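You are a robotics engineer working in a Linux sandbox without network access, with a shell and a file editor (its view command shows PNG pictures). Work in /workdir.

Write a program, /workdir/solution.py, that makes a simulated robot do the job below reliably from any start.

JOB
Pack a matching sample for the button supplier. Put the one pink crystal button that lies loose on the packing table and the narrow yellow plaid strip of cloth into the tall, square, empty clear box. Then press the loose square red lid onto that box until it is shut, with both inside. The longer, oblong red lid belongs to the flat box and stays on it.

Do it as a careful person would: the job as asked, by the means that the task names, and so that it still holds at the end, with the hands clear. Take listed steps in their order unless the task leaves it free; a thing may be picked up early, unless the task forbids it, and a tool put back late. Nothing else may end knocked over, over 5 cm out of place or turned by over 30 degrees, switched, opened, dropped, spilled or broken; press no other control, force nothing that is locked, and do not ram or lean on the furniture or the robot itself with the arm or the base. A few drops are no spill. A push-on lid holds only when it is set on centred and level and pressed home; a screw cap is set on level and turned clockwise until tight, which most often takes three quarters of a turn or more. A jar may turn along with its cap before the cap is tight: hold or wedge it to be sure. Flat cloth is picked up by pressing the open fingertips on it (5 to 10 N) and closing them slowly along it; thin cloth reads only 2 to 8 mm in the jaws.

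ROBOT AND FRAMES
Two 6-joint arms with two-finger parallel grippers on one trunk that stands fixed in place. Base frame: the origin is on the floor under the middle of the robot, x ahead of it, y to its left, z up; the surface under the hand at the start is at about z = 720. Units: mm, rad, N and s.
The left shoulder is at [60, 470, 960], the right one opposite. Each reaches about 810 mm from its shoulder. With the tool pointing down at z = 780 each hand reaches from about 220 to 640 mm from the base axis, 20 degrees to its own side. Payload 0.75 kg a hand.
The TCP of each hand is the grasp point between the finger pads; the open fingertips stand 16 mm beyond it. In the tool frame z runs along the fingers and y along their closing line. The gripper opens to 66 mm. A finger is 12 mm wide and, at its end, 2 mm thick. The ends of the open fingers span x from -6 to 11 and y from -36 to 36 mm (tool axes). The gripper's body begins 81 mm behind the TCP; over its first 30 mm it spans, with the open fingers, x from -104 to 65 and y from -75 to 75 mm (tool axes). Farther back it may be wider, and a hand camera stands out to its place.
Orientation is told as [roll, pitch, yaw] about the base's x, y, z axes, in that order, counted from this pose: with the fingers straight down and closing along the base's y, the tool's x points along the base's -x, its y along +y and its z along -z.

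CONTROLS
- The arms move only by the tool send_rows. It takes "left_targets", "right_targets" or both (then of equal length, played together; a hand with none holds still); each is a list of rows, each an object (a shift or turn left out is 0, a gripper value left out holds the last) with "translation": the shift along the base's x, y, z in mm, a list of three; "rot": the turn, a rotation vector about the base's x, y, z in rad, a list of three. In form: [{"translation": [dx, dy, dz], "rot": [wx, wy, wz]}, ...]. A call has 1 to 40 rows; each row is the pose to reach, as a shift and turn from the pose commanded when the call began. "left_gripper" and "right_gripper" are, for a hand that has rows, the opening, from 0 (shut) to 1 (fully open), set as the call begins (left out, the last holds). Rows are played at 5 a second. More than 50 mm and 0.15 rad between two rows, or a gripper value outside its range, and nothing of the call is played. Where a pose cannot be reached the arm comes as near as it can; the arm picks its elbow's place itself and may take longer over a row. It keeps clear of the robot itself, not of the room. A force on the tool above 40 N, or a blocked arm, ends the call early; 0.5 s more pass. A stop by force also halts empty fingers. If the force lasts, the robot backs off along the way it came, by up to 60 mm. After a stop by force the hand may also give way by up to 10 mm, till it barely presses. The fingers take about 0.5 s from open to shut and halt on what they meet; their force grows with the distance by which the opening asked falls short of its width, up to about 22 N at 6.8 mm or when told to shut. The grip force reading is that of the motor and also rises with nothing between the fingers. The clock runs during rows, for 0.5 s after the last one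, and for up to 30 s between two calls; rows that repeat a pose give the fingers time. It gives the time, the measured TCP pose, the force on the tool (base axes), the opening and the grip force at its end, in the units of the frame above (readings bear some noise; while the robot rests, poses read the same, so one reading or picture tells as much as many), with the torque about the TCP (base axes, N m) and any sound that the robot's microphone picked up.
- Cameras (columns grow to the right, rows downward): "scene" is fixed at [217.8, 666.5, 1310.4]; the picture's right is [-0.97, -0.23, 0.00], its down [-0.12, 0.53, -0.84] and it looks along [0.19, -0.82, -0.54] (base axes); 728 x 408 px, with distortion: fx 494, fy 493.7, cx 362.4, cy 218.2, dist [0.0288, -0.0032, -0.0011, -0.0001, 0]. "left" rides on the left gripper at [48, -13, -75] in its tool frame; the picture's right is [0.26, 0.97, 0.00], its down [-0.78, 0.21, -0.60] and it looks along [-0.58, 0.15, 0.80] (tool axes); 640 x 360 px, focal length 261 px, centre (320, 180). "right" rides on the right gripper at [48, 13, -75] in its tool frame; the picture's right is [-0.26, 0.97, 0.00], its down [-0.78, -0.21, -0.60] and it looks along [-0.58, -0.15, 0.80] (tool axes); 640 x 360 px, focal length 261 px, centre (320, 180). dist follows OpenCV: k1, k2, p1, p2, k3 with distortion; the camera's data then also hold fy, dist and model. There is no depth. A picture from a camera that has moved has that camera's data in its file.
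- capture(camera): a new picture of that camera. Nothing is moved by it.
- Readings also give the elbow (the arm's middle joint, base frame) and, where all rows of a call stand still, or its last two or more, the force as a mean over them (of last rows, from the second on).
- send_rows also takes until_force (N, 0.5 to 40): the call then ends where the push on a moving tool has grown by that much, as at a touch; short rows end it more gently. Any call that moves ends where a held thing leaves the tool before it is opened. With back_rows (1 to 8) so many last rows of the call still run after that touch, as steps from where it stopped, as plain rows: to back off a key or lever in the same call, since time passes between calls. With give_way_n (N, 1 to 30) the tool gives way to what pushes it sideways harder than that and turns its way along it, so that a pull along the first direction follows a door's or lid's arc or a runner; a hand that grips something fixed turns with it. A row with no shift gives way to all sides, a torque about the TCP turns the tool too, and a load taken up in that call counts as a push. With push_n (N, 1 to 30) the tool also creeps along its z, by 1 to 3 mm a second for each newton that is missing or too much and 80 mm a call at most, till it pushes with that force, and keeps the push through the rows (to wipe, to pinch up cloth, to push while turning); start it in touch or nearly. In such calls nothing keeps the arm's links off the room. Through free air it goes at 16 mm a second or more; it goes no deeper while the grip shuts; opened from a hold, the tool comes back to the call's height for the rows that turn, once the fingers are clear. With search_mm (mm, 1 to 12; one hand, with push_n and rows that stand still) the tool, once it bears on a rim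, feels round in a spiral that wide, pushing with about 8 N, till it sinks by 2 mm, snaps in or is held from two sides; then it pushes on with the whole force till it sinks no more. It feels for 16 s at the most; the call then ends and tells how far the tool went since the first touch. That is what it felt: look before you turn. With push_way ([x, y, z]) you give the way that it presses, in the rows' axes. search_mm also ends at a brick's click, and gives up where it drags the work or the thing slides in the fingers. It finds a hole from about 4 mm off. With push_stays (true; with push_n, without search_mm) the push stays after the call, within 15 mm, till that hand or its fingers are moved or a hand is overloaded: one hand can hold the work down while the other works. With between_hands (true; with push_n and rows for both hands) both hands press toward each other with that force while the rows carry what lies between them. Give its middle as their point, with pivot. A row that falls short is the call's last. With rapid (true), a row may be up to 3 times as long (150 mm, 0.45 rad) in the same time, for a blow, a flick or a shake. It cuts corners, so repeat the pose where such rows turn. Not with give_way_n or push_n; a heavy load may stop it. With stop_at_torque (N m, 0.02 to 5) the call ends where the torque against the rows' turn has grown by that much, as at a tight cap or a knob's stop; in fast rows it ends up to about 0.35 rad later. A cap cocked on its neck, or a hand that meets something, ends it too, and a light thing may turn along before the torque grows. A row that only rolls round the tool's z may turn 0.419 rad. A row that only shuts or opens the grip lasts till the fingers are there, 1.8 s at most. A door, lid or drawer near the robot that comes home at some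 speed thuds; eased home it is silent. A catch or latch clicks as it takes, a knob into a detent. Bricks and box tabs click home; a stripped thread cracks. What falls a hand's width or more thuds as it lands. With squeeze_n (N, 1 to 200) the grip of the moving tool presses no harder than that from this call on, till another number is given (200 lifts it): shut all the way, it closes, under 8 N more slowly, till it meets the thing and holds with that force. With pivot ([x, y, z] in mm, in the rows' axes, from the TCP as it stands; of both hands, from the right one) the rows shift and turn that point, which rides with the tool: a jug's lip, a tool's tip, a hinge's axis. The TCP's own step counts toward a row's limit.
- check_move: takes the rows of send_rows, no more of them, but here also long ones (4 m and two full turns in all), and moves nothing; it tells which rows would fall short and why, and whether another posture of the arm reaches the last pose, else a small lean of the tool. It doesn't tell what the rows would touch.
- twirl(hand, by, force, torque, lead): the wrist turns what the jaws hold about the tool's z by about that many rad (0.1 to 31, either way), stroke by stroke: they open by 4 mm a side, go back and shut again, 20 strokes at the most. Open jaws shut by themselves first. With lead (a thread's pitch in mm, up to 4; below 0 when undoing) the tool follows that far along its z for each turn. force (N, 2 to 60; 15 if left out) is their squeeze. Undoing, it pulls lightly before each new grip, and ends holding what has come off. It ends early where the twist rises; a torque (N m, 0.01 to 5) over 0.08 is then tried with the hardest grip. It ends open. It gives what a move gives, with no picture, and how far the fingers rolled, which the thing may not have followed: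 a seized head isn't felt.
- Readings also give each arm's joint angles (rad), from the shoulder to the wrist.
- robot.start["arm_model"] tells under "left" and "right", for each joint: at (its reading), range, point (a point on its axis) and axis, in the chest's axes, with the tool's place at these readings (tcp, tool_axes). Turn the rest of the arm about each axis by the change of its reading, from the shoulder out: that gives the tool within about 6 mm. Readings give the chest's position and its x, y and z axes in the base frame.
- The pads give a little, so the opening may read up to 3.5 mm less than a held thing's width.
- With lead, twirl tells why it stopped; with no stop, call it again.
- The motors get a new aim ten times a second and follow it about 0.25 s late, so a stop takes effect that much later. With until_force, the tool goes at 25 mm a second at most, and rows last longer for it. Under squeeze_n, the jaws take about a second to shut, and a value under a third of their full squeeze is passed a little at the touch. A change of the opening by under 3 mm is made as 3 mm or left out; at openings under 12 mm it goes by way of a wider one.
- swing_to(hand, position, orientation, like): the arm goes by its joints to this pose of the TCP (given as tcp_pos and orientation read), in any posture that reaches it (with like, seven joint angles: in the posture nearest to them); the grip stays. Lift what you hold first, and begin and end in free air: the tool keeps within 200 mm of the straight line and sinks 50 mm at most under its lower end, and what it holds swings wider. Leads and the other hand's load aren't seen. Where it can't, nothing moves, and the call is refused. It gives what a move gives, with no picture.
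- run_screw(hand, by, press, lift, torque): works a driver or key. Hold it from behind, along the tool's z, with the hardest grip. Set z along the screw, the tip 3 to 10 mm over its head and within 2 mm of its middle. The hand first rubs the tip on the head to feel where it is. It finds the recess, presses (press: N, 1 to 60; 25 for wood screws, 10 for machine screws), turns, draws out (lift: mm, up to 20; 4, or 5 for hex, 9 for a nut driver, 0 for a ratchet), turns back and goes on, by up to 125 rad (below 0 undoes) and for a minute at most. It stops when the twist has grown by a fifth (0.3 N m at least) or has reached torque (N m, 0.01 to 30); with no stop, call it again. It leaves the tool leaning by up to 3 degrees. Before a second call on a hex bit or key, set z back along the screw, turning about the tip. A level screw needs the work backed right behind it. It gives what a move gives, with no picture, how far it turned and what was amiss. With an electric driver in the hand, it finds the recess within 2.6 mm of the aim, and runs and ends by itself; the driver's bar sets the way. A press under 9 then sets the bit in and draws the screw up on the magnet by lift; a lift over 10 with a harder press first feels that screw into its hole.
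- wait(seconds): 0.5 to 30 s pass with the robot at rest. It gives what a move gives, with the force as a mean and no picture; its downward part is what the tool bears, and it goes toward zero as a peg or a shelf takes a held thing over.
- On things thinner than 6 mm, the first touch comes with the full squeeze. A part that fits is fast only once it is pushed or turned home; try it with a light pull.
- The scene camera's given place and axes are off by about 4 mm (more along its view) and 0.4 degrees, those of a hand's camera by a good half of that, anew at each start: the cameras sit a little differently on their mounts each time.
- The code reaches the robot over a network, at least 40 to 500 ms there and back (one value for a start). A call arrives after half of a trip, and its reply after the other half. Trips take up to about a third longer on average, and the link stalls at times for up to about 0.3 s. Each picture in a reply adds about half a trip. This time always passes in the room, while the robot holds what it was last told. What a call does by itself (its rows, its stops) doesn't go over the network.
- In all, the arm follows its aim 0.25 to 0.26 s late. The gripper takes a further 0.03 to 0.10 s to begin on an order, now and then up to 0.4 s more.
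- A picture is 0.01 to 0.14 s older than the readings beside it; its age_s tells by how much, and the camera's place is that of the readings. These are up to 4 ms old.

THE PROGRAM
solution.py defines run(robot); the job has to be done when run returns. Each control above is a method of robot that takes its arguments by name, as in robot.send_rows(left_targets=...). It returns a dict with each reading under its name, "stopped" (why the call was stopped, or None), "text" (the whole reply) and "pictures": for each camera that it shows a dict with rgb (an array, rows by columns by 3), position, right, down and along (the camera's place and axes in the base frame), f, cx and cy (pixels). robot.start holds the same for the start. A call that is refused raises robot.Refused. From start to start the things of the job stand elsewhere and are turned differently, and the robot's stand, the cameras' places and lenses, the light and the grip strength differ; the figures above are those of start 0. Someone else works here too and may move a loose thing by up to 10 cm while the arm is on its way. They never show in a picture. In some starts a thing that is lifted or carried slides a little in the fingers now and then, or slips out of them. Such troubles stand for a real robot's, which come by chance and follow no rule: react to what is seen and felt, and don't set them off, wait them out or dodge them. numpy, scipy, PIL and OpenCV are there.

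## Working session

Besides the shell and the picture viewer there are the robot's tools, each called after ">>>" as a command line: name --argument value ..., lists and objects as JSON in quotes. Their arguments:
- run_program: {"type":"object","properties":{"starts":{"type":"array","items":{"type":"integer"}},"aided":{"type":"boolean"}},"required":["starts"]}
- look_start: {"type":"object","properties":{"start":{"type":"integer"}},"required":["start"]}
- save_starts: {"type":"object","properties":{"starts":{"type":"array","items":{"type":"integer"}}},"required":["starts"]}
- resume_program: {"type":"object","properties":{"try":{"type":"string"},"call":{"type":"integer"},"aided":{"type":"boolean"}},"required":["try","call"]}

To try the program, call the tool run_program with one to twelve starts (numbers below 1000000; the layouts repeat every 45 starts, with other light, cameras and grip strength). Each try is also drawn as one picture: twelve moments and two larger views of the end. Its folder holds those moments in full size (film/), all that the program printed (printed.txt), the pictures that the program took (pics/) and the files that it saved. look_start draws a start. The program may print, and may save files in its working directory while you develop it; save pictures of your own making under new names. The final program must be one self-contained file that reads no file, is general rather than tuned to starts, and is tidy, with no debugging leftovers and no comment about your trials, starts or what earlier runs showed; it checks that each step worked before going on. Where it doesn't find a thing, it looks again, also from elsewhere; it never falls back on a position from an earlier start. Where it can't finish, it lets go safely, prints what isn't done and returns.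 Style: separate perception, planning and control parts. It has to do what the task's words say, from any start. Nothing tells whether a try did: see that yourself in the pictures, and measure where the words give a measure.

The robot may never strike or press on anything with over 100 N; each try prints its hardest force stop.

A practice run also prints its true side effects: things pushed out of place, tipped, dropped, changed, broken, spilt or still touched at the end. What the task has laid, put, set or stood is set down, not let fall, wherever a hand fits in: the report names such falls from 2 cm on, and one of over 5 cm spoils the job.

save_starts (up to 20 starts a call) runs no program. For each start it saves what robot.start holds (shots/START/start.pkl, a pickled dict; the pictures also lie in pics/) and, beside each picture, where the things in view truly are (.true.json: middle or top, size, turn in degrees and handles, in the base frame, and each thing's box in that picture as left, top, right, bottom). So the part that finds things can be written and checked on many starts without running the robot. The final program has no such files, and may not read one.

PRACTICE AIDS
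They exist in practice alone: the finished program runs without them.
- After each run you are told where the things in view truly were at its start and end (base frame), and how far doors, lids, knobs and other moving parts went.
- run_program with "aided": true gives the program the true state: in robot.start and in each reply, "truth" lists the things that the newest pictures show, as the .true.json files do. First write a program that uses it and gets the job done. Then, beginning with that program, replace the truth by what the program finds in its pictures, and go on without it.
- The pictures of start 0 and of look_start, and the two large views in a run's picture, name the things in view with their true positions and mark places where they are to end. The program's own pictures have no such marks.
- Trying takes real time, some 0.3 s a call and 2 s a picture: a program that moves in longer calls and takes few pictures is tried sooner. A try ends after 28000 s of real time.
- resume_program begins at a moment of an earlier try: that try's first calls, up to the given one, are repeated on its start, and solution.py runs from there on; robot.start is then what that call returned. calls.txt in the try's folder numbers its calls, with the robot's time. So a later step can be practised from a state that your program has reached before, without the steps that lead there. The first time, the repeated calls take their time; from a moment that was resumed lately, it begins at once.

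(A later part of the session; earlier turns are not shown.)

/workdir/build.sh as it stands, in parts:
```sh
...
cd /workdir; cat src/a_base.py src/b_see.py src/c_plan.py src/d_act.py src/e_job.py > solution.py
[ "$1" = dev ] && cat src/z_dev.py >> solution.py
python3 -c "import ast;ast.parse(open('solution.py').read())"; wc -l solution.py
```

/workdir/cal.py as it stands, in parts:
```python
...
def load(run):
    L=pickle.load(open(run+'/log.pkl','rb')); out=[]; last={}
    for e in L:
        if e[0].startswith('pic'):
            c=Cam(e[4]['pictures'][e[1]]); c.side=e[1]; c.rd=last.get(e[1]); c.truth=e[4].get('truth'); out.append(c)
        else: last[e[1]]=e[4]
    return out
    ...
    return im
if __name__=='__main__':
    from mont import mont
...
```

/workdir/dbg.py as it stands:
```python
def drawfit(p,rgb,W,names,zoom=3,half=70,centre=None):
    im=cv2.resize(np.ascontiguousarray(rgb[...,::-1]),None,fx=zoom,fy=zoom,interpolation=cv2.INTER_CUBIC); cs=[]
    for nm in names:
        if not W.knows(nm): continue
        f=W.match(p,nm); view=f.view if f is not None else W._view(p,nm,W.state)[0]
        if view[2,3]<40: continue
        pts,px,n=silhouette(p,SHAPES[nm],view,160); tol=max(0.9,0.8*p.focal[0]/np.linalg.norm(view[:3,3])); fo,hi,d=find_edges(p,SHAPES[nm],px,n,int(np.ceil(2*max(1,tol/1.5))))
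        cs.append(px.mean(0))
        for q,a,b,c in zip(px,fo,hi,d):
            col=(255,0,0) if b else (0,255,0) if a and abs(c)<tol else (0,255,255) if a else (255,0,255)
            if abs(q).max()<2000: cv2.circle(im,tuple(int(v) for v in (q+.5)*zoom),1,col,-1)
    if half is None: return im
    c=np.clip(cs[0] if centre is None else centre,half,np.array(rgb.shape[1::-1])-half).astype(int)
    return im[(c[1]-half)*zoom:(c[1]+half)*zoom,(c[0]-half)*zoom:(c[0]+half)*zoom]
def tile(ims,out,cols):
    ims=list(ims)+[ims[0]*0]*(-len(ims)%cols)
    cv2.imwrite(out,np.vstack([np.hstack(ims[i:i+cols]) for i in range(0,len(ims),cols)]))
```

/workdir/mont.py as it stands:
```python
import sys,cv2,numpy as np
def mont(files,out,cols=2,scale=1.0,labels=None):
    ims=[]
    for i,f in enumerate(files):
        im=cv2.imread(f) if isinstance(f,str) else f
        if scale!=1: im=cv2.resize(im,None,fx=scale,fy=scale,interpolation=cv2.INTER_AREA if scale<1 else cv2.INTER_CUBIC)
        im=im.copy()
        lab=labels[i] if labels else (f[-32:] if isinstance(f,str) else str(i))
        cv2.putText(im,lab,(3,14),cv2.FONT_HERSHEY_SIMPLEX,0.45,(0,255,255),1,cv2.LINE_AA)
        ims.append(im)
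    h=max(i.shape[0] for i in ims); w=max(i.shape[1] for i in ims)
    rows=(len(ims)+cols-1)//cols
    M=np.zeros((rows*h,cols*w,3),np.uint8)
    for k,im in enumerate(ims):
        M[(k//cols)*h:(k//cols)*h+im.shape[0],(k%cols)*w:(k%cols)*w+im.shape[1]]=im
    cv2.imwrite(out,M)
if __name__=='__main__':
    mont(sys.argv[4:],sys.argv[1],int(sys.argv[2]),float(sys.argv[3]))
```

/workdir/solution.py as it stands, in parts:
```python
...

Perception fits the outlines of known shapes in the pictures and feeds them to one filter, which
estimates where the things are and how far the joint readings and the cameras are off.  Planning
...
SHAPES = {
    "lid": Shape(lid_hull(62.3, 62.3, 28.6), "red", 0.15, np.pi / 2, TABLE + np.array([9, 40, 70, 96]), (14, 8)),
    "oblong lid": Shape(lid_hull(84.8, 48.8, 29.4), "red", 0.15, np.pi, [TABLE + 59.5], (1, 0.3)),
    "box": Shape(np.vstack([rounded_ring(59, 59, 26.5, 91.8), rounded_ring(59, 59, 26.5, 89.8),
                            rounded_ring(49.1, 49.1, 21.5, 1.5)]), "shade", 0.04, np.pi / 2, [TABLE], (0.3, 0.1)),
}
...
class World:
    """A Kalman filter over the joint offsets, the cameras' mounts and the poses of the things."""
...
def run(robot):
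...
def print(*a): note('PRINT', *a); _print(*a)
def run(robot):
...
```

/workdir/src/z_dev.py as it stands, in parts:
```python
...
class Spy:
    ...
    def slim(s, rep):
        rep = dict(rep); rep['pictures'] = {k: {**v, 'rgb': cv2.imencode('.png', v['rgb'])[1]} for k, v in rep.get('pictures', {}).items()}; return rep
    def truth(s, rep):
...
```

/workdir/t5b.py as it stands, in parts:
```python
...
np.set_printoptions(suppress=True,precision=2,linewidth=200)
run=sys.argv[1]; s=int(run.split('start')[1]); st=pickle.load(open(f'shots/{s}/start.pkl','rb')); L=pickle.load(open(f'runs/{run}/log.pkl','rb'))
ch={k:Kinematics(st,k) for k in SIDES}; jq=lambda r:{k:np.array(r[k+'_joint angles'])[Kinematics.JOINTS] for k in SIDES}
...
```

```bash
cd /workdir; cut -c1-230 runs/020_start13/events.txt | head -220
```

```text
== survey #0 t=0.0
  mv #1 l [ 290.  400. 1000.] miss [-2.7  2.3  5.7] op 66.0 F [10.9, -3.1, 5.0] str 355 
  mv #2 r [ 290. -400. 1000.] miss [ 0.  -2.   3.7] op 66.0 F [12.2, 5.6, 3.1] str 355 
  find lid scene True lid:0.98/0.76/3 lid:0.98/0.76/13 lid:0.98/0.76/1 lid:0.98/0.76/6 lid:0.98/0.76/3 [ 388.5 -130.7  779.2]
  find oblong lid scene True obl:0.97/0.60/0 obl:0.97/0.60/0 [ 433.6 -118.1  779.4]
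  find box scene True box:0.88/0.88/0 box:0.89/0.89/0 box:0.20/0.12/2 box:0.25/0.25/2 box:0.89/0.89/0 [435.9  89.4 720. ]
  sight button scene [283.   88.  722.6] [287.0, 88.0, 723.0]
  sight strip scene [418. 243. 721.] [426.0, 247.0, 721.0]
== calibrate #3 t=4.3 right lid
  mv #4 r [ 335.3 -165.8  973.7] miss [-3.  -2.8 -6.7] op 66.0 F [-9.9, -13.1, -4.5] str 475 
  see #5 right lid:0.99/0.81/4 obl:0.93/0.34/7 box:0.79/0.47/3 box[440.   92.2 720. ] y14 t0.0 T[440.0, 90.0, 766.0] y15.0 t0 lid[ 395.5 -127.7  789.3] y-0 t7.7 T[397.0, -130.0, 791.0] y-90.0 t7
  mv #6 r [356.  -92.8 955.9] miss [ 0.   6.  -4.1] op 66.0 F [-12.3, -16.2, -5.6] str 525 
  see #7 right lid:0.99/0.81/2 obl:0.65/0.29/1 box:0.82/0.19/1 lid[ 397.5 -125.5  788.8] y-0 t7.2 T[397.0, -130.0, 791.0] y-90.0 t7
  mv #8 r [ 394.6 -189.3  940.5] miss [-1.8 -0.2  4. ] op 66.0 F [18.4, 11.5, -0.1] str 491 
  see #9 right lid:0.99/0.82/2 obl:0.94/0.28/1 box:0.81/0.52/0 box[442.2  93.7 720. ] y14 t0.0 T[440.0, 90.0, 766.0] y15.0 t0 lid[ 397.9 -126.5  789.8] y-0 t6.9 T[397.0, -130.0, 791.0] y-90.0 t7
  mv #10 r [ 412.4 -175.4  956.3] miss [11.1 -2.7  0.2] op 66.0 F [14.5, 10.9, 0.3] str 507 
  see #11 right lid:0.94/0.74/2 obl:0.95/0.44/1 box:0.93/0.61/0 box[441.3  92.6 720. ] y14 t0.0 T[440.0, 90.0, 766.0] y15.0 t0 lid[ 396.9 -127.7  790.1] y-0 t6.9 T[397.0, -130.0, 791.0] y-90.0 t7
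  mv #12 r [ 295.6 -128.8 1001.6] miss [ 0.7 -6.7  3.1] op 66.0 F [6.7, 12.4, -0.1] str 502 
  see #13 right lid:0.98/0.81/1 obl:0.92/0.34/2 box:0.76/0.76/1 box[441.9  94.5 720. ] y14 t0.0 T[440.0, 90.0, 766.0] y15.0 t0 lid[ 397.4 -126.   790.7] y-0 t6.6 T[397.0, -130.0, 791.0] y-90.0 t7
== calibrate #13 t=29.2 left box
  mv #14 r [ 290. -400. 1000.] miss [-0.8  3.4  6.3] op 66.0 F [11.9, 5.7, 2.4] str 355 
  mv #15 l [386.9 125.5 954.4] miss [ -2.6   4.9 -17.9] op 66.0 F [-11.7, 12.8, -4.8] str 525 
  see #16 left lid:0.50/0.17/6 obl:0.98/0.34/1 box:1.00/1.00/2 box[443.6  92.8 720. ] y14 t0.0 T[440.0, 90.0, 766.0] y15.0 t0
  mv #17 l [456.  143.6 926.5] miss [ 7.2 -0.8 -0.9] op 66.0 F [-16.5, 13.6, -4.8] str 546 
  see #18 left lid:0.97/0.60/1 obl:0.97/0.46/1 box:0.87/0.82/7 box[444.6  93.2 720. ] y14 t0.0 T[440.0, 90.0, 766.0] y15.0 t0 lid[ 399.4 -127.4  790.4] y-1 t6.8 T[397.0, -130.0, 791.0] y-90.0 t7
  mv #19 l [365.6  80.1 903.4] miss [-2.8  2.9  1.5] op 66.0 F [7.0, -13.5, -2.9] str 536 
  see #20 left lid:- obl:0.98/0.34/1 box:0.88/0.88/2 box[444.8  91.9 720. ] y14 t0.0 T[440.0, 90.0, 766.0] y15.0 t0
  mv #21 l [408.4  54.3 926.3] miss [-7.1 -8.9 -2.9] op 66.0 F [-7.7, 10.1, -0.1] str 573 
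  see #22 left lid:- obl:1.00/0.14/0 box:0.96/0.96/1 box[445.7  91.1 720. ] y14 t0.0 T[440.0, 90.0, 766.0] y15.0 t0
  mv #23 l [426.7 160.4 983. ] miss [-4.   1.7  4. ] op 66.0 F [18.1, -12.6, 2.6] str 545 
  see #24 left lid:0.97/0.44/0 obl:0.85/0.26/1 box:0.77/0.77/1 box[446.2  90.7 720.1] y14 t0.0 T[440.0, 90.0, 766.0] y15.0 t0 lid[ 401.2 -129.9  790.3] y-1 t6.9 T[397.0, -130.0, 791.0] y-90.0 t7
  mv #25 l [237.1 131.7 911. ] miss [8.1 1.  6.6] op 66.0 F [8.6, -13.5, -0.6] str 422 
  see #26 left lid:0.99/0.62/3 obl:0.82/0.49/3 box:0.87/0.42/1 box[444.5  90.7 720. ] y14 t0.0 T[440.0, 90.0, 766.0] y15.0 t0 lid[ 400.3 -130.   790.3] y-0 t6.8 T[397.0, -130.0, 791.0] y-90.0 t7
  sight button left [291.4  88.9 722.6] [287.0, 88.0, 723.0]
  mv #27 l [357.3 261.  908.8] miss [-1.8 -0.7 -3.7] op 66.0 F [-10.7, 6.7, 0.4] str 404 
  see #28 left lid:- obl:- box:0.85/0.40/2 box[444.3  89.9 720. ] y15 t0.0 T[440.0, 90.0, 766.0] y15.0 t0
  sight strip left [426.2 244.6 721. ] [426.0, 247.0, 721.0]
== pack #28 t=55.4 button
  mv #29 l [245.1 132.1 910.6] miss [0.5 1.2 1.5] op 66.0 F [-5.5, 12.9, -1.3] str 425 
  see #30 left lid:0.98/0.54/1 obl:0.89/0.52/1 box:0.85/0.42/0 box[444.   89.5 720. ] y15 t0.0 T[440.0, 90.0, 766.0] y15.0 t0 lid[ 400.3 -131.2  790.5] y-0 t6.8 T[397.0, -130.0, 791.0] y-90.0 t7
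  sight button left [291.3  87.8 722.6] [287.0, 88.0, 723.0]
== pick #30 t=57.5 button
== position_box #30 t=57.5 {'left': 560.0}
  mv #31 l [291.3  87.8 765. ] miss [-6.1  1.5 -4.8] op 32.0 F [0.2, -3.4, 5.7] str 452 
  see #32 left lid:- obl:- box:0.46/0.15/7
  mv #33 l [290.2  88.2 742. ] miss [ 0.2 -0.3 -0.6] op 32.0 F [-6.8, 8.6, 5.3] str 451 
  mv #34 l [290.2  88.2 728. ] miss [ 0.2 -0.6  0.2] op 32.0 F [-6.3, 10.2, 5.7] str 451 
  mv #35 l [290.2  88.2 718. ] miss [-0.4  0.1  2.2] op 31.7 F [-4.1, 7.4, 10.8] str 452 touch
  grip l 0 -> 12.3
  mv #37 l [287.3  86.8 755.4] miss [ 0.2 -0.3  0.8] op 12.3 F [5.6, -9.1, -8.7] str 450 
== deposit #37 t=67.9
  mv #38 r [ 377.5 -147.9  948.3] miss [ -4.1   7.8 -13.2] op 66.0 F [-10.3, -9.1, 0.9] str 383 
  see #39 right lid:1.00/0.13/0 obl:0.97/0.23/1 box:0.81/0.81/1 box[443.8  89.3 720. ] y15 t0.0 T[440.0, 90.0, 766.0] y15.0 t0
  mv #40 l [443.8  89.3 855. ] miss [-2.6  0.5 -1.4] op 12.3 F [-16.4, 16.6, -0.6] str 557 
  see #41 right lid:0.95/0.12/1 obl:0.97/0.23/1 box:0.74/0.74/1 box[443.8  89.3 720. ] y15 t0.0 T[440.0, 90.0, 766.0] y15.0 t0
  mv #42 l [443.8  89.3 821. ] miss [ 0.   0.2 -1.9] op 12.3 F [2.7, -3.1, 5.6] str 551 
  mv #43 l [443.8  89.3 784. ] miss [ 1.1  1.2 -0. ] op 12.3 F [1.0, 0.1, 4.7] str 547 
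  mv #44 l [443.8  89.3 748. ] miss [-1.6 -0.6 -1.5] op 12.3 F [0.3, -0.2, 5.2] str 546 
  mv #45 l [443.8  89.3 734. ] miss [2.1 1.  0.7] op 12.3 F [-13.6, 13.2, 6.0] str 546 
  grip l 26 -> 26.3
  mv #47 l [443.8  89.3 855. ] miss [-0.5 -1.6 -0.9] op 26.3 F [0.8, 0.6, -8.7] str 557 
  mv #48 r [ 377.5 -147.9  948. ] miss [0.8 0.8 1.7] op 66.0 F [13.6, 9.0, -1.2] str 383 
  see #49 right lid:1.00/0.09/0 obl:0.97/0.17/0 box:0.71/0.71/0 box[445.8  90.8 720. ] y15 t0.0 T[442.0, 91.0, 766.0] y16.0 t0
  mv #50 r [ 290. -400. 1000.] miss [-5.1 -2.2  0.7] op 66.0 F [10.5, 5.2, 1.6] str 355 
  mv #51 l [388.4 120.1 907.8] miss [ 4.4 -1.5  6.2] op 66.0 F [14.4, -14.5, -0.3] str 512 
  see #52 left lid:- obl:1.00/0.35/0 box:0.99/0.94/1 box[445.7  90.7 720.1] y15 t0.0 T[442.0, 91.0, 766.0] y16.0 t0
  sight button left [456.2  89.3 722.6] [450.0, 91.0, 727.0]
== pack #52 t=93.0 strip
  mv #53 l [365.3 262.  908.8] miss [2.1 2.2 6.1] op 66.0 F [11.0, -8.7, -0.4] str 410 
  see #54 left lid:- obl:0.86/0.11/0 box:0.85/0.35/2 box[445.5  90.1 720.1] y15 t0.0 T[442.0, 91.0, 766.0] y16.0 t0
  sight strip left [425.7 243.8 721. ] [426.0, 247.0, 721.0]
== pick #54 t=95.1 strip
== position_box #54 t=95.1 {'left': 560.0}
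  mv #55 l [441.7 249.8 765. ] miss [-8.2 -4.9 -7.7] op 30.0 F [3.2, -3.2, 5.2] str 445 
  see #56 left lid:- obl:- box:-
  mv #57 l [441.7 249.8 742. ] miss [ 1.3  0.2 -0.4] op 30.0 F [-11.9, 6.4, 4.2] str 444 
  mv #58 l [441.7 249.8 728. ] miss [-0.8 -0.7  0.5] op 30.0 F [2.3, -0.9, 4.9] str 444 
  mv #59 l [441.7 249.8 718. ] miss [ 0.9 -1.   2.9] op 30.0 F [-11.2, 5.9, 8.7] str 445 touch
  mv #60 l [441.7 249.8 714.4] miss [ 3.3 -1.2  6.9] op 30.2 F [-10.2, 5.0, 14.6] str 445 touch
  grip l 22 -> 20.4
  grip l 14 -> 13.8
  grip l 0 -> 1.9
  mv #64 l [446.5 248.2 755.8] miss [-1.1  1.6 -0.6] op 1.8 F [3.2, -2.1, -8.8] str 446 
== deposit #64 t=110.0
  mv #65 r [ 379.1 -146.9  947.8] miss [ -1.9   4.7 -12.8] op 66.0 F [-10.3, -8.9, 0.3] str 384 
  see #66 right lid:1.00/0.13/0 obl:0.97/0.23/0 box:0.74/0.72/0 box[445.4  90.  720.1] y15 t0.0 T[442.0, 91.0, 766.0] y16.0 t0
  mv #67 l [445.4  90.  895. ] miss [ 1.9  0.7 -1.7] op 1.8 F [-17.2, 17.4, -3.2] str 565 
  see #68 right lid:1.00/0.12/0 obl:0.97/0.22/0 box:0.81/0.81/0 box[445.4  90.  720.1] y15 t0.0 T[442.0, 91.0, 766.0] y16.0 t0
  mv #69 l [445.4  90.  821. ] miss [-0.3 -1.6  0.9] op 1.8 F [2.6, -2.4, 5.9] str 550 
  mv #70 l [445.4  90.  791. ] miss [-1.1  0.7 -0.3] op 1.8 F [2.3, -3.7, 4.1] str 546 
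  mv #71 l [445.4  90.  755. ] miss [-0.2  0.6  0.1] op 1.8 F [2.9, -3.4, 4.6] str 544 
  mv #72 l [445.4  90.  741. ] miss [ 1.   0.1 -0.7] op 1.8 F [-9.5, 9.8, 5.7] str 544 
  grip l 34 -> 33.8
  mv #74 l [445.4  90.  855. ] miss [-1.3 -2.8  0.3] op 33.8 F [-0.8, 0.9, -7.8] str 555 
  mv #75 r [ 379.  -146.9  947.7] miss [1.1 2.1 2.8] op 66.0 F [13.4, 9.4, -0.8] str 384 
  see #76 right lid:- obl:0.96/0.16/1 box:0.80/0.80/0 box[445.7  90.7 720. ] y15 t0.0 T[442.0, 91.0, 766.0] y16.0 t0
  mv #77 r [ 290. -400. 1000.] miss [-4.2 -0.7  0.1] op 66.0 F [12.8, 4.9, 2.0] str 355 
  mv #78 l [390.  120.7 907.7] miss [5.1 4.5 2.7] op 65.8 F [14.5, -15.2, -0.8] str 513 
  see #79 left lid:- obl:1.00/0.31/0 box:0.99/0.90/1 box[445.4  90.1 720. ] y15 t0.0 T[442.0, 91.0, 766.0] y16.0 t0
  sight strip left [446.1  85.1 721. ] [442.0, 88.0, 728.0]
== close_box #79 t=137.3
== pick_lid #79 t=137.3
  mv #80 l [ 290.  400. 1000.] miss [-1.5 -1.6  9.1] op 65.8 F [10.3, -3.9, 2.5] str 355 
  mv #81 r [ 347.2 -163.   985.1] miss [-0.6 -3.8 -9.6] op 66.0 F [-11.1, -13.0, -5.0] str 489 
  see #82 right lid:0.99/0.82/1 obl:0.95/0.34/0 box:0.79/0.43/0 box[445.4  89.9 720. ] y15 t0.0 T[442.0, 91.0, 766.0] y16.0 t0 lid[ 399.1 -132.   790.7] y-0 t6.8 T[397.0, -130.0, 791.0] y-90.0 t7
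== position_box #82 t=142.2 {'right': 565.0}
== slide_box #82 t=142.2
  mv #83 r [ 290. -400. 1000.] miss [2.8 6.3 6.4] op 66.0 F [13.0, 6.4, 2.8] str 355 
  mv #84 l [389.9 120.6 953.5] miss [  1.8   4.2 -16.1] op 65.8 F [-12.2, 14.2, -5.1] str 529 
  see #85 left lid:- obl:1.00/0.34/0 box:1.00/1.00/0 box[445.4  89.8 720. ] y15 t0.0 T[442.0, 91.0, 766.0] y16.0 t0
  mv #86 l [430.7 142.8 839. ] miss [-3.4 -4.3  0.4] op 32.8 F [2.5, -3.2, 6.3] str 506 
  see #87 left lid:- obl:- box:0.98/0.34/0 box[445.2  89.9 720. ] y15 t0.0 T[442.0, 91.0, 766.0] y16.0 t0
  mv #88 l [430.6 142.9 822. ] miss [-0.   0.1 -1.1] op 32.8 F [1.9, -2.5, 5.8] str 503 
  mv #89 l [430.6 142.9 803. ] miss [ 0.1 -0.  -0.3] op 32.8 F [1.4, -1.1, 5.2] str 501 
  mv #90 l [430.6 142.9 794. ] miss [-0.3  0.3 -0.6] op 32.8 F [-0.2, -0.2, 4.8] str 500 
  grip l 0 -> 6.0
  mv #92 l [325.3  58.  796. ] miss [ 1.6 -1.4  4.6] op 5.3 F [-6.5, 12.6, 3.5] str 495 touch
  grip l 24 -> 24.3
  mv #94 l [325.3  56.8 843.2] miss [ 0.7 -3.1  1. ] op 24.3 F [0.5, 0.8, -8.4] str 502 
  mv #95 l [296.4  46.5 953.6] miss [3.2 6.4 2.7] op 65.5 F [0.9, 0.1, -8.3] str 533 
  see #96 left lid:0.82/0.65/1 obl:0.93/0.54/1 box:0.36/0.36/2 lid[ 398.9 -132.2  790.7] y-0 t6.8 T[397.0, -130.0, 791.0] y-90.0 t7
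  find box left False box:0.49/0.29/0 box:0.15/0.08/17 box:0.31/0.19/0 box:0.23/0.13/5 
  mv #97 l [ 255.9   33.7 1028.5] miss [-3.2 -2.1 -2.7] op 65.5 F [-7.3, 17.9, -8.6] str 561 
  see #98 left lid:0.74/0.47/2 obl:0.81/0.46/2 box:0.89/0.89/3 box[341.3   8.5 720.2] y17 t0.0 T[340.0, 10.0, 766.0] y17.0 t0 lid[ 398.9 -132.6  790.6] y-0 t6.7 T[397.0, -130.0, 791.0] y-90.0 t7
  mv #99 l [ 290.  400. 1000.] miss [ 5.6 -1.6 13.3] op 65.5 F [10.1, -4.1, 4.7] str 355 
  mv #100 r [ 346.8 -163.8  984.5] miss [ 1.3 -9.  -9.2] op 66.0 F [-11.4, -13.4, -4.2] str 488 
  see #101 right lid:0.99/0.82/0 obl:0.93/0.34/0 box:0.85/0.56/1 box[341.4   8.3 720.1] y17 t0.0 T[340.0, 10.0, 766.0] y17.0 t0 lid[ 398.9 -132.6  790.7] y-0 t6.7 T[397.0, -130.0, 791.0] y-90.0 t7
  mv #102 r [ 447.3 -134.4  851.6] miss [ 3.1  3.  -0.6] op 33.0 F [-13.4, -13.1, 1.1] str 505 
  see #103 right lid:0.97/0.21/1 obl:0.92/0.29/2 box:-
  mv #104 r [ 450.3 -133.5  826.8] miss [-0.5 -0.6  0.5] op 33.0 F [1.0, 2.7, 6.3] str 503 
  mv #105 r [ 452.1 -133.   810.9] miss [-0.1 -1.4 -1. ] op 33.0 F [-0.8, -2.9, 5.1] str 503 
  mv #106 r [ 453.1 -132.8  799.9] miss [ 0.5 -0.1  1.3] op 33.3 F [7.4, 5.1, 11.7] str 502 touch
  mv #107 r [ 453.1 -132.8  796.9] miss [1.5 0.4 4.4] op 33.2 F [2.2, 0.7, 12.1] str 502 touch
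  grip r 0 -> 11.0
  mv #109 r [ 453.6 -132.9  818.1] miss [-0.2  0.5 -2. ] op 11.0 F [13.9, 15.1, -7.5] str 501 
  mv #110 r [ 453.1 -132.8  870. ] miss [ 2.7  0.5 -0.2] op 11.0 F [-0.4, 1.0, -9.1] str 515 
== set_lid_on #110 t=187.6
  mv #111 l [276.5 246.5 944.4] miss [-1.6 -3.7 -6.7] op 65.5 F [2.0, 2.3, 6.0] str 264 
  see #112 left lid:0.88/0.49/1 obl:0.87/0.70/1 box:0.48/0.40/1 lid[ 401.7 -133.1  860.7] y1 t6.4 T[399.0, -129.0, 861.0] y-90.0 t6
  find box left False box:0.49/0.29/1 box:0.30/0.17/1 box:0.46/0.38/6 box:0.32/0.23/0 box:0.44/0.31/3 
  mv #113 l [295.4  51.7 953.6] miss [1.  5.9 3. ] op 65.5 F [-8.8, 16.0, -4.7] str 529 
  see #114 left lid:0.95/0.54/1 obl:0.76/0.47/4 box:0.55/0.55/4 lid[ 402.3 -131.8  862.8] y1 t6.4 T[400.0, -129.0, 863.0] y-90.0 t6
  find box left False box:0.10/0.09/20 
  mv #115 l [ 250.    13.5 1028.3] miss [-4.7 -1.  -1.9] op 65.5 F [-8.2, 21.2, -9.3] str 574 
  see #116 left lid:1.00/0.16/0 obl:0.98/0.39/0 box:0.73/0.73/8 box[341.4   8.8 720.1] y17 t0.0 T[340.0, 10.0, 766.0] y17.0 t0
  mv #117 l [276.4 246.5 944.3] miss [ 11.8 -10.8  14.6] op 65.5 F [9.9, -5.4, 0.5] str 264 
  see #118 left lid:0.91/0.69/1 obl:0.88/0.86/1 box:0.49/0.42/0 lid[ 403.3 -131.4  865.1] y1 t6.7 T[401.0, -128.0, 866.0] y-90.0 t7
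  find box left False box:0.46/0.32/1 box:0.50/0.42/6 box:0.46/0.27/1 box:0.40/0.32/0 box:0.31/0.21/0 
  mv #119 l [295.3  52.1 953.3] miss [-0.3 10.7 -3.4] op 65.5 F [-8.1, 15.4, -4.8] str 528 
  see #120 left lid:0.93/0.54/0 obl:0.81/0.49/1 box:0.56/0.56/2 lid[ 403.7 -130.8  866.6] y1 t6.9 T[401.0, -128.0, 867.0] y-90.0 t7
  find box left False box:0.04/0.03/11 box:0.47/0.17/0 
  mv #121 l [ 249.8   14.  1028.1] miss [-2.9 -3.4 -2.6] op 65.5 F [-8.0, 22.1, -10.4] str 573 
  see #122 left lid:0.96/0.16/0 obl:1.00/0.36/1 box:0.75/0.75/5 box[341.3   8.9 720.2] y17 t0.0 T[340.0, 10.0, 766.0] y17.0 t0
PRINT Trying again: the box cannot be watched.
== recover #122 t=211.0
== close_box #122 t=211.0
== set_lid_on #122 t=211.0
  mv #123 l [276.5 246.6 944. ] miss [ 7.9 -7.9 13.1] op 65.5 F [11.1, -5.7, 1.2] str 264 
  see #124 left lid:0.92/0.70/0 obl:0.89/0.89/1 box:0.49/0.41/0 lid[ 404.  -130.8  867.9] y1 t7.1 T[402.0, -128.0, 868.0] y-90.0 t7
  find box left False box:0.47/0.40/6 box:0.31/0.22/5 box:0.30/0.22/2 box:0.42/0.30/8 box:0.29/0.23/0 
  mv #125 l [295.3  52.2 953.2] miss [-1.2  9.8 -5.9] op 65.5 F [-10.0, 15.5, -4.5] str 528 
  see #126 left lid:0.97/0.56/2 obl:0.86/0.49/1 box:0.56/0.56/1 lid[ 403.9 -130.5  868.8] y1 t7.3 T[402.0, -128.0, 869.0] y-90.0 t7
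  find box left False box:0.16/0.14/11 box:0.48/0.18/1 
  mv #127 l [ 249.7   14.1 1027.8] miss [-2.8 -4.  -1.6] op 65.5 F [-3.8, 13.0, -4.4] str 573 
  see #128 left lid:1.00/0.17/1 obl:0.95/0.38/2 box:0.75/0.75/3 box[341.2   8.9 720.2] y17 t0.1 T[340.0, 10.0, 766.0] y17.0 t0
  mv #129 l [276.3 246.4 943.6] miss [ 9.8 -9.  12.8] op 65.5 F [10.5, -5.7, 1.3] str 263 
  see #130 left lid:0.88/0.60/1 obl:0.90/0.89/1 box:0.47/0.40/0 lid[ 403.8 -130.9  869.6] y1 t7.3 T[402.0, -128.0, 870.0] y-90.0 t7
  find box left False box:0.37/0.26/2 box:0.39/0.34/0 box:0.26/0.21/0 box:0.23/0.16/2 box:0.35/0.25/8 
  mv #131 l [295.1  52.3 953. ] miss [ 0.1 10.6 -2.9] op 65.5 F [-7.4, 15.6, -5.1] str 528 
  see #132 left lid:0.92/0.51/0 obl:0.95/0.53/2 box:0.56/0.56/1 lid[ 403.8 -130.7  869.7] y0 t7.3 T[402.0, -128.0, 870.0] y-90.0 t7
  find box left False 
  mv #133 l [ 249.4   14.2 1027.6] miss [-3.4 -3.2 -2.7] op 65.5 F [-8.2, 22.3, -9.6] str 573 
  see #134 left lid:1.00/0.16/0 obl:0.97/0.36/0 box:0.76/0.76/2 box[341.1   8.8 720.3] y17 t0.1 T[340.0, 10.0, 766.0] y17.0 t0
PRINT Trying again: the box cannot be watched.
== recover #134 t=235.4
== close_box #134 t=235.4
== set_lid_on #134 t=235.4
  mv #135 l [276.3 246.2 943.3] miss [  9.  -10.1  13.6] op 65.5 F [10.2, -5.5, 0.7] str 263 
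  see #136 left lid:0.88/0.67/1 obl:0.90/0.90/1 box:0.44/0.38/0 lid[ 403.8 -130.7  870.2] y0 t7.4 T[402.0, -127.0, 871.0] y-90.0 t7
  find box left False box:0.47/0.40/6 box:0.44/0.32/1 box:0.31/0.25/0 box:0.23/0.17/2 box:0.42/0.30/11 
  mv #137 l [295.1  52.3 952.8] miss [ 0.1 10.8 -5.9] op 65.5 F [-8.3, 16.2, -4.5] str 528 
  see #138 left lid:0.92/0.59/0 obl:0.88/0.57/2 box:0.54/0.54/1 lid[ 403.9 -130.5  871.2] y0 t7.5 T[402.0, -127.0, 871.0] y-90.0 t7
  find box left False box:0.11/0.09/10 
  mv #139 l [ 249.3   14.2 1027.4] miss [-2.7 -2.8 -0.2] op 65.5 F [-9.1, 21.7, -10.3] str 572 
  see #140 left lid:1.00/0.16/0 obl:0.98/0.39/0 box:0.77/0.77/2 box[341.    8.8 720.4] y17 t0.1 T[340.0, 10.0, 766.0] y17.0 t0
  mv #141 l [276.3 246.1 943.1] miss [  9.1 -11.1  14.2] op 65.5 F [11.0, -5.6, 1.0] str 263 
  see #142 left lid:0.82/0.52/1 obl:0.90/0.90/0 box:0.42/0.36/0 lid[ 404.1 -130.8  871.2] y0 t7.5 T[403.0, -127.0, 872.0] y-90.0 t8
  find box left False box:0.45/0.31/3 box:0.45/0.38/6 box:0.24/0.17/2 box:0.22/0.14/0 box:0.49/0.29/8 
  mv #143 l [295.   52.3 952.7] miss [-0.6 11.7 -6.6] op 65.5 F [-8.6, 16.0, -3.8] str 528 
  see #144 left lid:0.93/0.62/0 obl:0.86/0.58/2 box:0.55/0.55/1 lid[ 404.1 -130.6  872.1] y0 t7.6 T[403.0, -127.0, 872.0] y-90.0 t8
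  find box left False box:0.10/0.08/24 box:0.25/0.18/0 
  mv #145 l [ 249.1   14.2 1027.3] miss [-2.9 -2.4 -0.5] op 65.5 F [-7.7, 21.6, -9.6] str 572 
  see #146 left lid:0.97/0.17/1 obl:0.98/0.37/1 box:0.76/0.76/3 box[340.9   8.7 720.4] y17 t0.1 T[340.0, 10.0, 766.0] y17.0 t0
PRINT Trying again: the box cannot be watched.
== recover #146 t=260.1
== close_box #146 t=260.1
== set_lid_on #146 t=260.1
  mv #147 l [276.2 246.  943. ] miss [ 9.4 -8.6 14. ] op 65.5 F [10.3, -5.6, 0.1] str 263 
  see #148 left lid:0.76/0.42/0 obl:0.90/0.86/0 box:0.46/0.39/1 lid[ 404.1 -130.6  872.1] y0 t7.6 T[403.0, -127.0, 873.0] y-90.0 t8
  find box left False box:0.46/0.33/2 box:0.49/0.41/6 box:0.25/0.16/0 box:0.38/0.31/1 box:0.17/0.12/2 
  mv #149 l [294.9  52.2 952.6] miss [-2.2  8.2 -5.8] op 65.5 F [-8.1, 16.4, -4.4] str 528 
  see #150 left lid:0.94/0.51/1 obl:0.97/0.56/1 box:0.56/0.56/1 lid[ 404.  -130.6  872.1] y0 t7.6 T[403.0, -127.0, 873.0] y-90.0 t8
  find box left False box:0.48/0.17/0 
  mv #151 l [ 249.    14.2 1027.2] miss [-0.9 -1.8 -1.9] op 65.5 F [-8.0, 21.6, -9.3] str 572 
  see #152 left lid:1.00/0.17/0 obl:0.98/0.38/0 box:0.76/0.76/2 box[340.8   8.6 720.5] y17 t0.1 T[340.0, 10.0, 766.0] y17.0 t0
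  mv #153 l [276.2 245.8 942.7] miss [ 10.9 -10.8  15.6] op 65.5 F [10.7, -6.0, 1.1] str 263 
  see #154 left lid:0.90/0.68/1 obl:0.91/0.91/1 box:0.49/0.41/1 lid[ 404.1 -130.6  872.9] y0 t7.8 T[403.0, -127.0, 873.0] y-90.0 t8
  find box left False box:0.50/0.43/6 box:0.45/0.33/2 box:0.38/0.32/0 box:0.46/0.33/4 box:0.28/0.20/2 
  mv #155 l [294.8  52.2 952.4] miss [-3.   9.2 -6.2] op 65.5 F [-8.6, 17.0, -4.2] str 528 
  see #156 left lid:0.95/0.48/0 obl:0.99/0.55/1 box:0.56/0.56/1 lid[ 404.  -130.5  873. ] y0 t7.8 T[403.0, -127.0, 873.0] y-90.0 t8
  find box left False 
  mv #157 l [ 248.8   14.1 1027.1] miss [-3. -2. -1.] op 65.5 F [-7.7, 20.7, -9.0] str 572 
  see #158 left lid:0.97/0.18/0 obl:0.98/0.37/0 box:0.76/0.76/2 box[340.7   8.5 720.5] y17 t0.1 T[340.0, 10.0, 766.0] y17.0 t0
PRINT Trying again: the box cannot be watched.
== recover #158 t=284.7
== close_box #158 t=284.7
== set_lid_on #158 t=284.7
  mv #159 l [276.1 245.6 942.6] miss [ 11.2 -10.9  14.2] op 65.5 F [10.5, -5.5, 1.0] str 263 
  see #160 left lid:0.85/0.57/1 obl:0.89/0.89/0 box:0.42/0.36/1 lid[ 404.  -130.6  872.9] y0 t7.8 T[403.0, -127.0, 873.0] y-90.0 t8
  find box left False box:0.47/0.40/6 box:0.17/0.13/3 box:0.32/0.23/1 box:0.18/0.14/3 box:0.42/0.26/1 
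```

View /workdir/runs/020_start13/film.png

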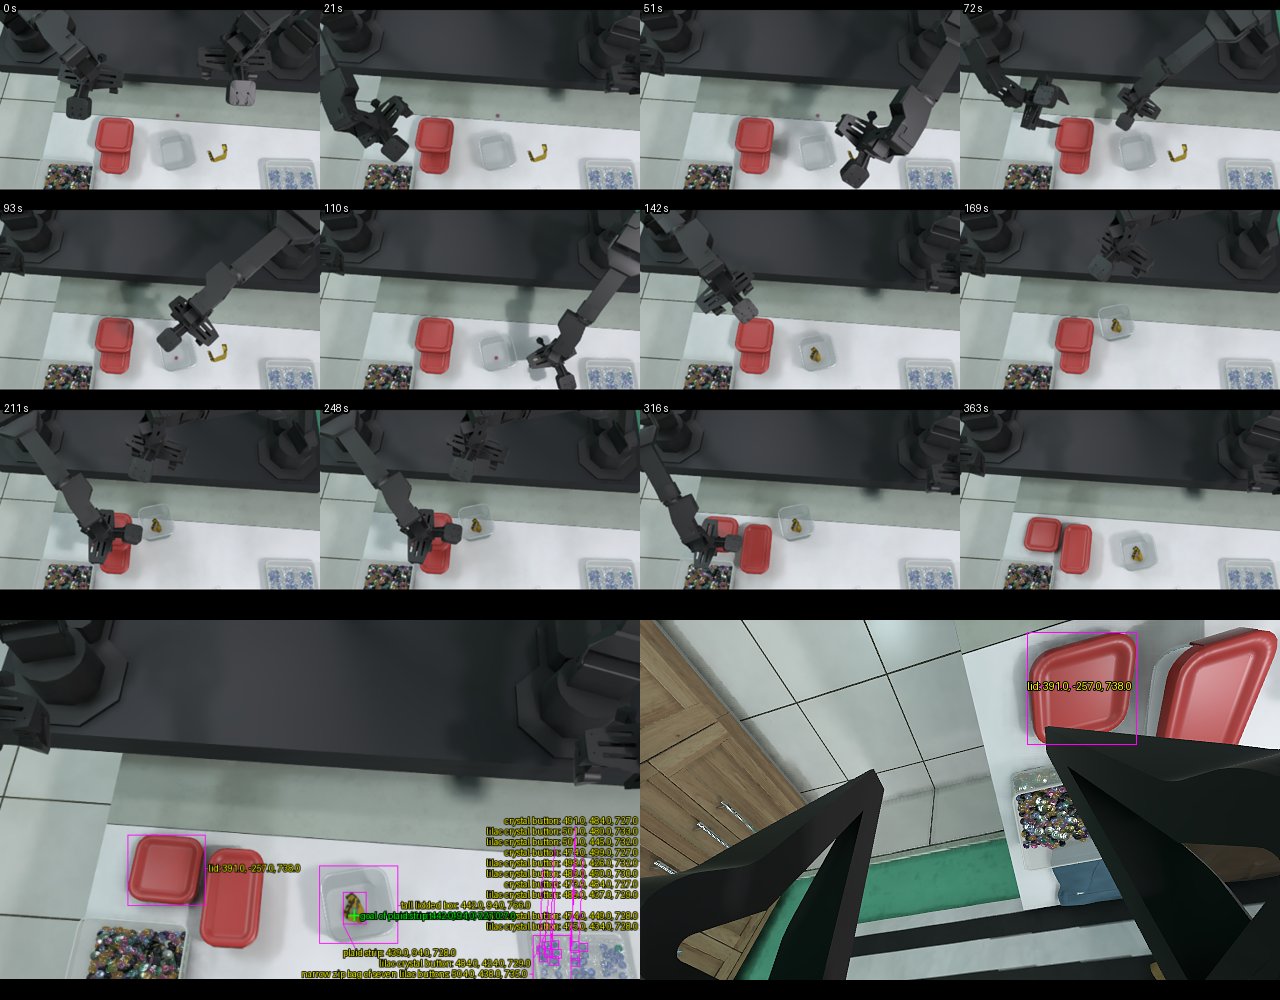

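```bash
cd /workdir; cp solution.py runs/020_start13/sol.py; ls runs/020_start13; cat > rp.py <<'EOF'
# python3 rp.py RUN call1 call2 ... : replays the run with the solution it was run with (sol.py), draws fits at the given capture calls, and pickles world snapshots
import sys,pickle,os,glob,copy
run_dir=glob.glob(f'runs/{sys.argv[1]}*')[0]; want=[int(x) for x in sys.argv[2:] if x.isdigit()]
src=[x for x in sys.argv[2:] if x.endswith('.py')]
log=pickle.load(open(run_dir+'/log.pkl','rb'))
exec(open(src[0] if src else run_dir+'/sol.py').read()); exec(open('dbg.py').read())
def fat(rep):
    rep=dict(rep); rep['pictures']={k:{**v,'rgb':cv2.imdecode(v['rgb'],1)} for k,v in rep.get('pictures',{}).items()}; return rep
class Done(BaseException): pass
class Fake:
    replay=True
    class Refused(Exception): pass
    def __init__(s): s.i=0; s.start=fat(log[0][2])
    def nxt(s,kind):
        s.i+=1
        if s.i>max(want)+1 or s.i>=len(log): raise Done()
        if log[s.i][0]!=kind: print('DIVERGED at',s.i); raise Done()
        s.last=fat(log[s.i][2]); return s.last
    def send_rows(s,**k): return s.nxt('send')
    def capture(s,**k): return s.nxt('cap')
F=Fake(); ims=[]; _b=World.begin
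def begin(w,p):
    _b(w,p)
    if F.i in want:
        rgb=F.last['pictures'][p.camera]['rgb']; im=drawfit(p,rgb,w,[n for n in SHAPES if n!='oblong lid'],zoom=2,half=None)
        im=cv2.resize(im,(1280,720)); cv2.putText(im,str(F.i),(5,30),0,1,(0,255,255),2); ims.append(im)
World.begin=begin
os.makedirs('/tmp/rp',exist_ok=True); os.chdir('/tmp/rp')
try: run(F)
except Done: pass
os.chdir('/workdir')
if ims: tile([cv2.resize(i,(800,450),interpolation=cv2.INTER_AREA) for i in ims] if len(ims)>1 else ims,'v/rp.png',2 if len(ims)>1 else 1)
EOF
time python3 rp.py 020 96 98 112 114
```

```text
calls.txt
events.txt
film
film.png
pics
printed.txt
sol.py
solution.pyTraceback (most recent call last):
  File "/workdir/rp.py", line 5, in <module>
    log=pickle.load(open(run_dir+'/log.pkl','rb'))
                    ~~~~^^^^^^^^^^^^^^^^^^^^^^^^^
FileNotFoundError: [Errno 2] No such file or directory: 'runs/020_start13/log.pkl'

real	0m0.043s
user	0m0.025s
sys	0m0.016s
```

View /workdir/v/rp.png

```text
The path /workdir/v/rp.png does not exist. Please provide a valid path.
```

```bash
cd /workdir; ls runs/020_start13/pics | head -12; ls runs/020_start13/pics | wc -l; du -sh runs/020_start13; head -c 600 runs/020_start13/calls.txt; cat runs/020_start13/pics/*096* 2>/dev/null | head -c 100 | strings | head -3; df -h . | tail -1; tail -3 runs/020_start13/events.txt; cat runs/020_start13/printed.txt | tail -3
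```

```text
000_left.json
000_left.png
000_right.json
000_right.png
000_scene.json
000_scene.png
003_scene.json
003_scene.png
006_right.json
006_right.png
008_right.json
008_right.png
142
24M	runs/020_start13
1 2.2 s send_rows
2 4.3 s send_rows
3 4.4 s capture
4 13.8 s send_rows
5 14.0 s capture
6 17.1 s send_rows
7 17.3 s capture
8 21.1 s send_rows
9 21.2 s capture
10 25.8 s send_rows
11 25.9 s capture
12 29.2 s send_rows
13 29.4 s capture
14 33.1 s send_rows
15 35.8 s send_rows
16 35.9 s capture
17 39.1 s send_rows
18 39.2 s capture
19 43.0 s send_rows
20 43.1 s capture
21 47.7 s send_rows
22 47.8 s capture
23 51.0 s send_rows
24 51.1 s capture
25 53.3 s send_rows
26 53.4 s capture
27 55.4 s send_rows
28 55.5 s capture
29 57.5 s send_rows
30 57.6 s capture
31 60.0 s send_rows
32 60.1 s capture
33/dev/vda        252G  2.0G   80G   3% /
  mv #199 l [ 290.  400. 1000.] miss [0.1 1.2 9.2] op 65.7 F [10.4, -4.8, 1.6] str 355 
PRINT Not done: the lid is not shut; the box cannot be watched.
cpu 29.164154276999998
Trying again: the box cannot be watched.
Trying again: the box cannot be watched.
Not done: the lid is not shut; the box cannot be watched.bash: strings: command not found
```

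```bash
cd /workdir; rm runs/020_start13/sol.py
python3 - <<'EOF'
s=open('src/z_dev.py').read()
s=s.replace("{k: {**v, 'rgb': cv2.imencode('.png', v['rgb'])[1]} for k, v in rep.get('pictures', {}).items()}; return rep","{k: {**v, 'rgb': None} for k, v in rep.get('pictures', {}).items()}; rep['truth'] = [x for x in rep.get('truth', []) if 'lilac' not in x['name'] and x['centre'][1] < 400]; return rep")
open('src/z_dev.py','w').write(s)
s=open('rp.py').read()
s=s.replace("run_dir=glob.glob(f'runs/{sys.argv[1]}*')[0]","run_dir=os.path.abspath(glob.glob(f'runs/{sys.argv[1]}*')[0])").replace("/sol.py","/solution.py")
s=s.replace("def fat(rep):","def fat(rep,i):").replace("cv2.imdecode(v['rgb'],1)","cv2.imread(f'{run_dir}/pics/{i+(i>0):03d}_{k}.png')[...,::-1].copy()").replace("fat(log[0][2])","fat(log[0][2],0)").replace("fat(log[s.i][2])","fat(log[s.i][2],s.i)")
open('rp.py','w').write(s)
EOF
R=runs/020_start13/pics; python3 mont.py v/a.png 2 1.2 $R/097_left.png $R/099_left.png $R/113_left.png $R/115_left.png
```

```text
[ WARN:0@0.008] global loadsave.cpp:275 findDecoder imread_('runs/020_start13/pics/097_left.png'): can't open/read file: check file path/integrity
Traceback (most recent call last):
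  File "/workdir/mont.py", line 18, in <module>
    mont(sys.argv[4:],sys.argv[1],int(sys.argv[2]),float(sys.argv[3]))
    ~~~~^^^^^^^^^^^^^^^^^^^^^^^^^^^^^^^^^^^^^^^^^^^^^^^^^^^^^^^^^^^^^^
  File "/workdir/mont.py", line 6, in mont
    if scale!=1: im=cv2.resize(im,None,fx=scale,fy=scale,interpolation=cv2.INTER_AREA if scale<1 else cv2.INTER_CUBIC)
                    ~~~~~~~~~~^^^^^^^^^^^^^^^^^^^^^^^^^^^^^^^^^^^^^^^^^^^^^^^^^^^^^^^^^^^^^^^^^^^^^^^^^^^^^^^^^^^^^^^^
cv2.error: OpenCV(4.12.0) /io/opencv/modules/imgproc/src/resize.cpp:4208: error: (-215:Assertion failed) !ssize.empty() in function 'resize'
```

View /workdir/v/a.png

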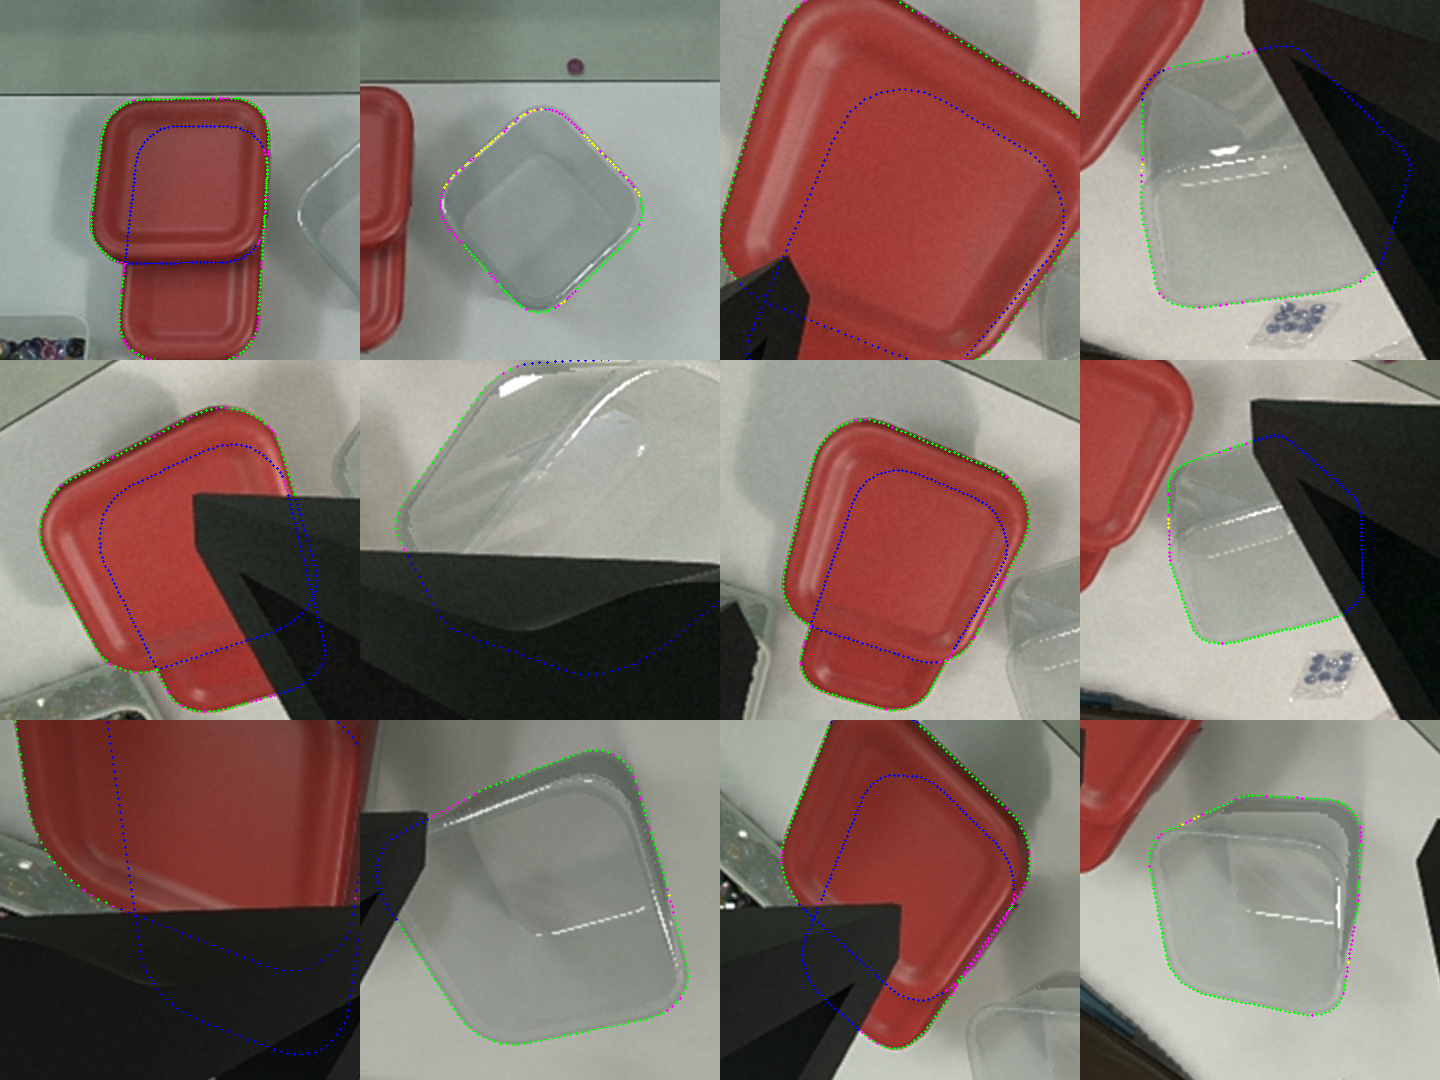

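```bash
cd /workdir; ls runs/020_start13/pics/*.png | xargs -n1 basename | tr '\n' ' '; echo; grep capture runs/020_start13/calls.txt | cut -d' ' -f1 | tr '\n' ' '
```

```text
000_left.png 000_right.png 000_scene.png 003_scene.png 006_right.png 008_right.png 011_right.png 013_right.png 016_right.png 020_left.png 022_left.png 025_left.png 027_left.png 030_left.png 032_left.png 034_left.png 037_left.png 039_left.png 048_right.png 050_right.png 061_right.png 065_left.png 067_left.png 070_left.png 082_right.png 085_right.png 094_right.png 098_left.png 102_right.png 105_left.png 108_left.png 118_left.png 121_left.png 124_right.png 126_right.png 137_left.png 139_left.png 142_left.png 144_left.png 146_left.png 149_left.png 151_left.png 153_left.png 156_left.png 158_left.png 160_left.png 163_left.png 165_left.png 167_left.png 170_left.png 172_left.png 174_left.png 176_left.png 179_left.png 181_left.png 183_left.png 185_left.png 188_left.png 190_left.png 192_left.png 194_left.png 197_left.png 199_left.png 201_left.png 203_left.png 216_left.png 218_left.png 220_left.png 222_left.png 224_left.png 234_left.png 
3 5 7 9 11 13 16 18 20 22 24 26 28 30 32 39 41 49 52 54 56 66 68 76 79 82 85 87 96 98 101 103 112 114 116 118 120 122 124 126 128 130 132 134 136 138 140 142 144 146 148 150 152 154 156 158 160 162 164 166 168 170 181 183 185 187 189 198 
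```

```bash
cd /workdir; cat > pic.py <<'EOF'
# python3 pic.py RUN scale call1 call2 ... -> v/a.png (raw pictures of these capture calls)
import sys,glob,cv2,numpy as np
def picmap(d):
    caps=[int(l.split()[0]) for l in open(d+'/calls.txt') if 'capture' in l]
    fs=sorted((f for f in glob.glob(d+'/pics/*.png') if not f.split('/')[-1].startswith('000')),key=lambda f:int(f.split('/')[-1].split('_')[0]))
    return dict(zip(caps,fs))
if __name__=='__main__':
    d=glob.glob(f'runs/{sys.argv[1]}*')[0]; m=picmap(d); s=float(sys.argv[2]); ims=[]
    for c in sys.argv[3:]:
        im=cv2.resize(cv2.imread(m[int(c)]),(int(640*s),int(360*s)),interpolation=cv2.INTER_CUBIC); cv2.putText(im,c,(5,20),0,.6,(0,255,255),2); ims.append(im)
    cols=max(1,min(len(ims),int(1600/(640*s)))); ims+=[ims[0]*0]*(-len(ims)%cols)
    cv2.imwrite('v/a.png',np.vstack([np.hstack(ims[i:i+cols]) for i in range(0,len(ims),cols)]))
EOF
python3 - <<'EOF'
s=open('/workdir/rp.py').read()
s=s.replace("cv2.imread(f'{run_dir}/pics/{i+(i>0):03d}_{k}.png')","cv2.imread(PM[i] if i else f'{run_dir}/pics/000_{k}.png')").replace("def fat(","from pic import picmap\nPM=picmap(run_dir)\ndef fat(")
open('/workdir/rp.py','w').write(s)
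EOF
python3 pic.py 020 1.2 96 98 112 114
```

```text
(no output)
```

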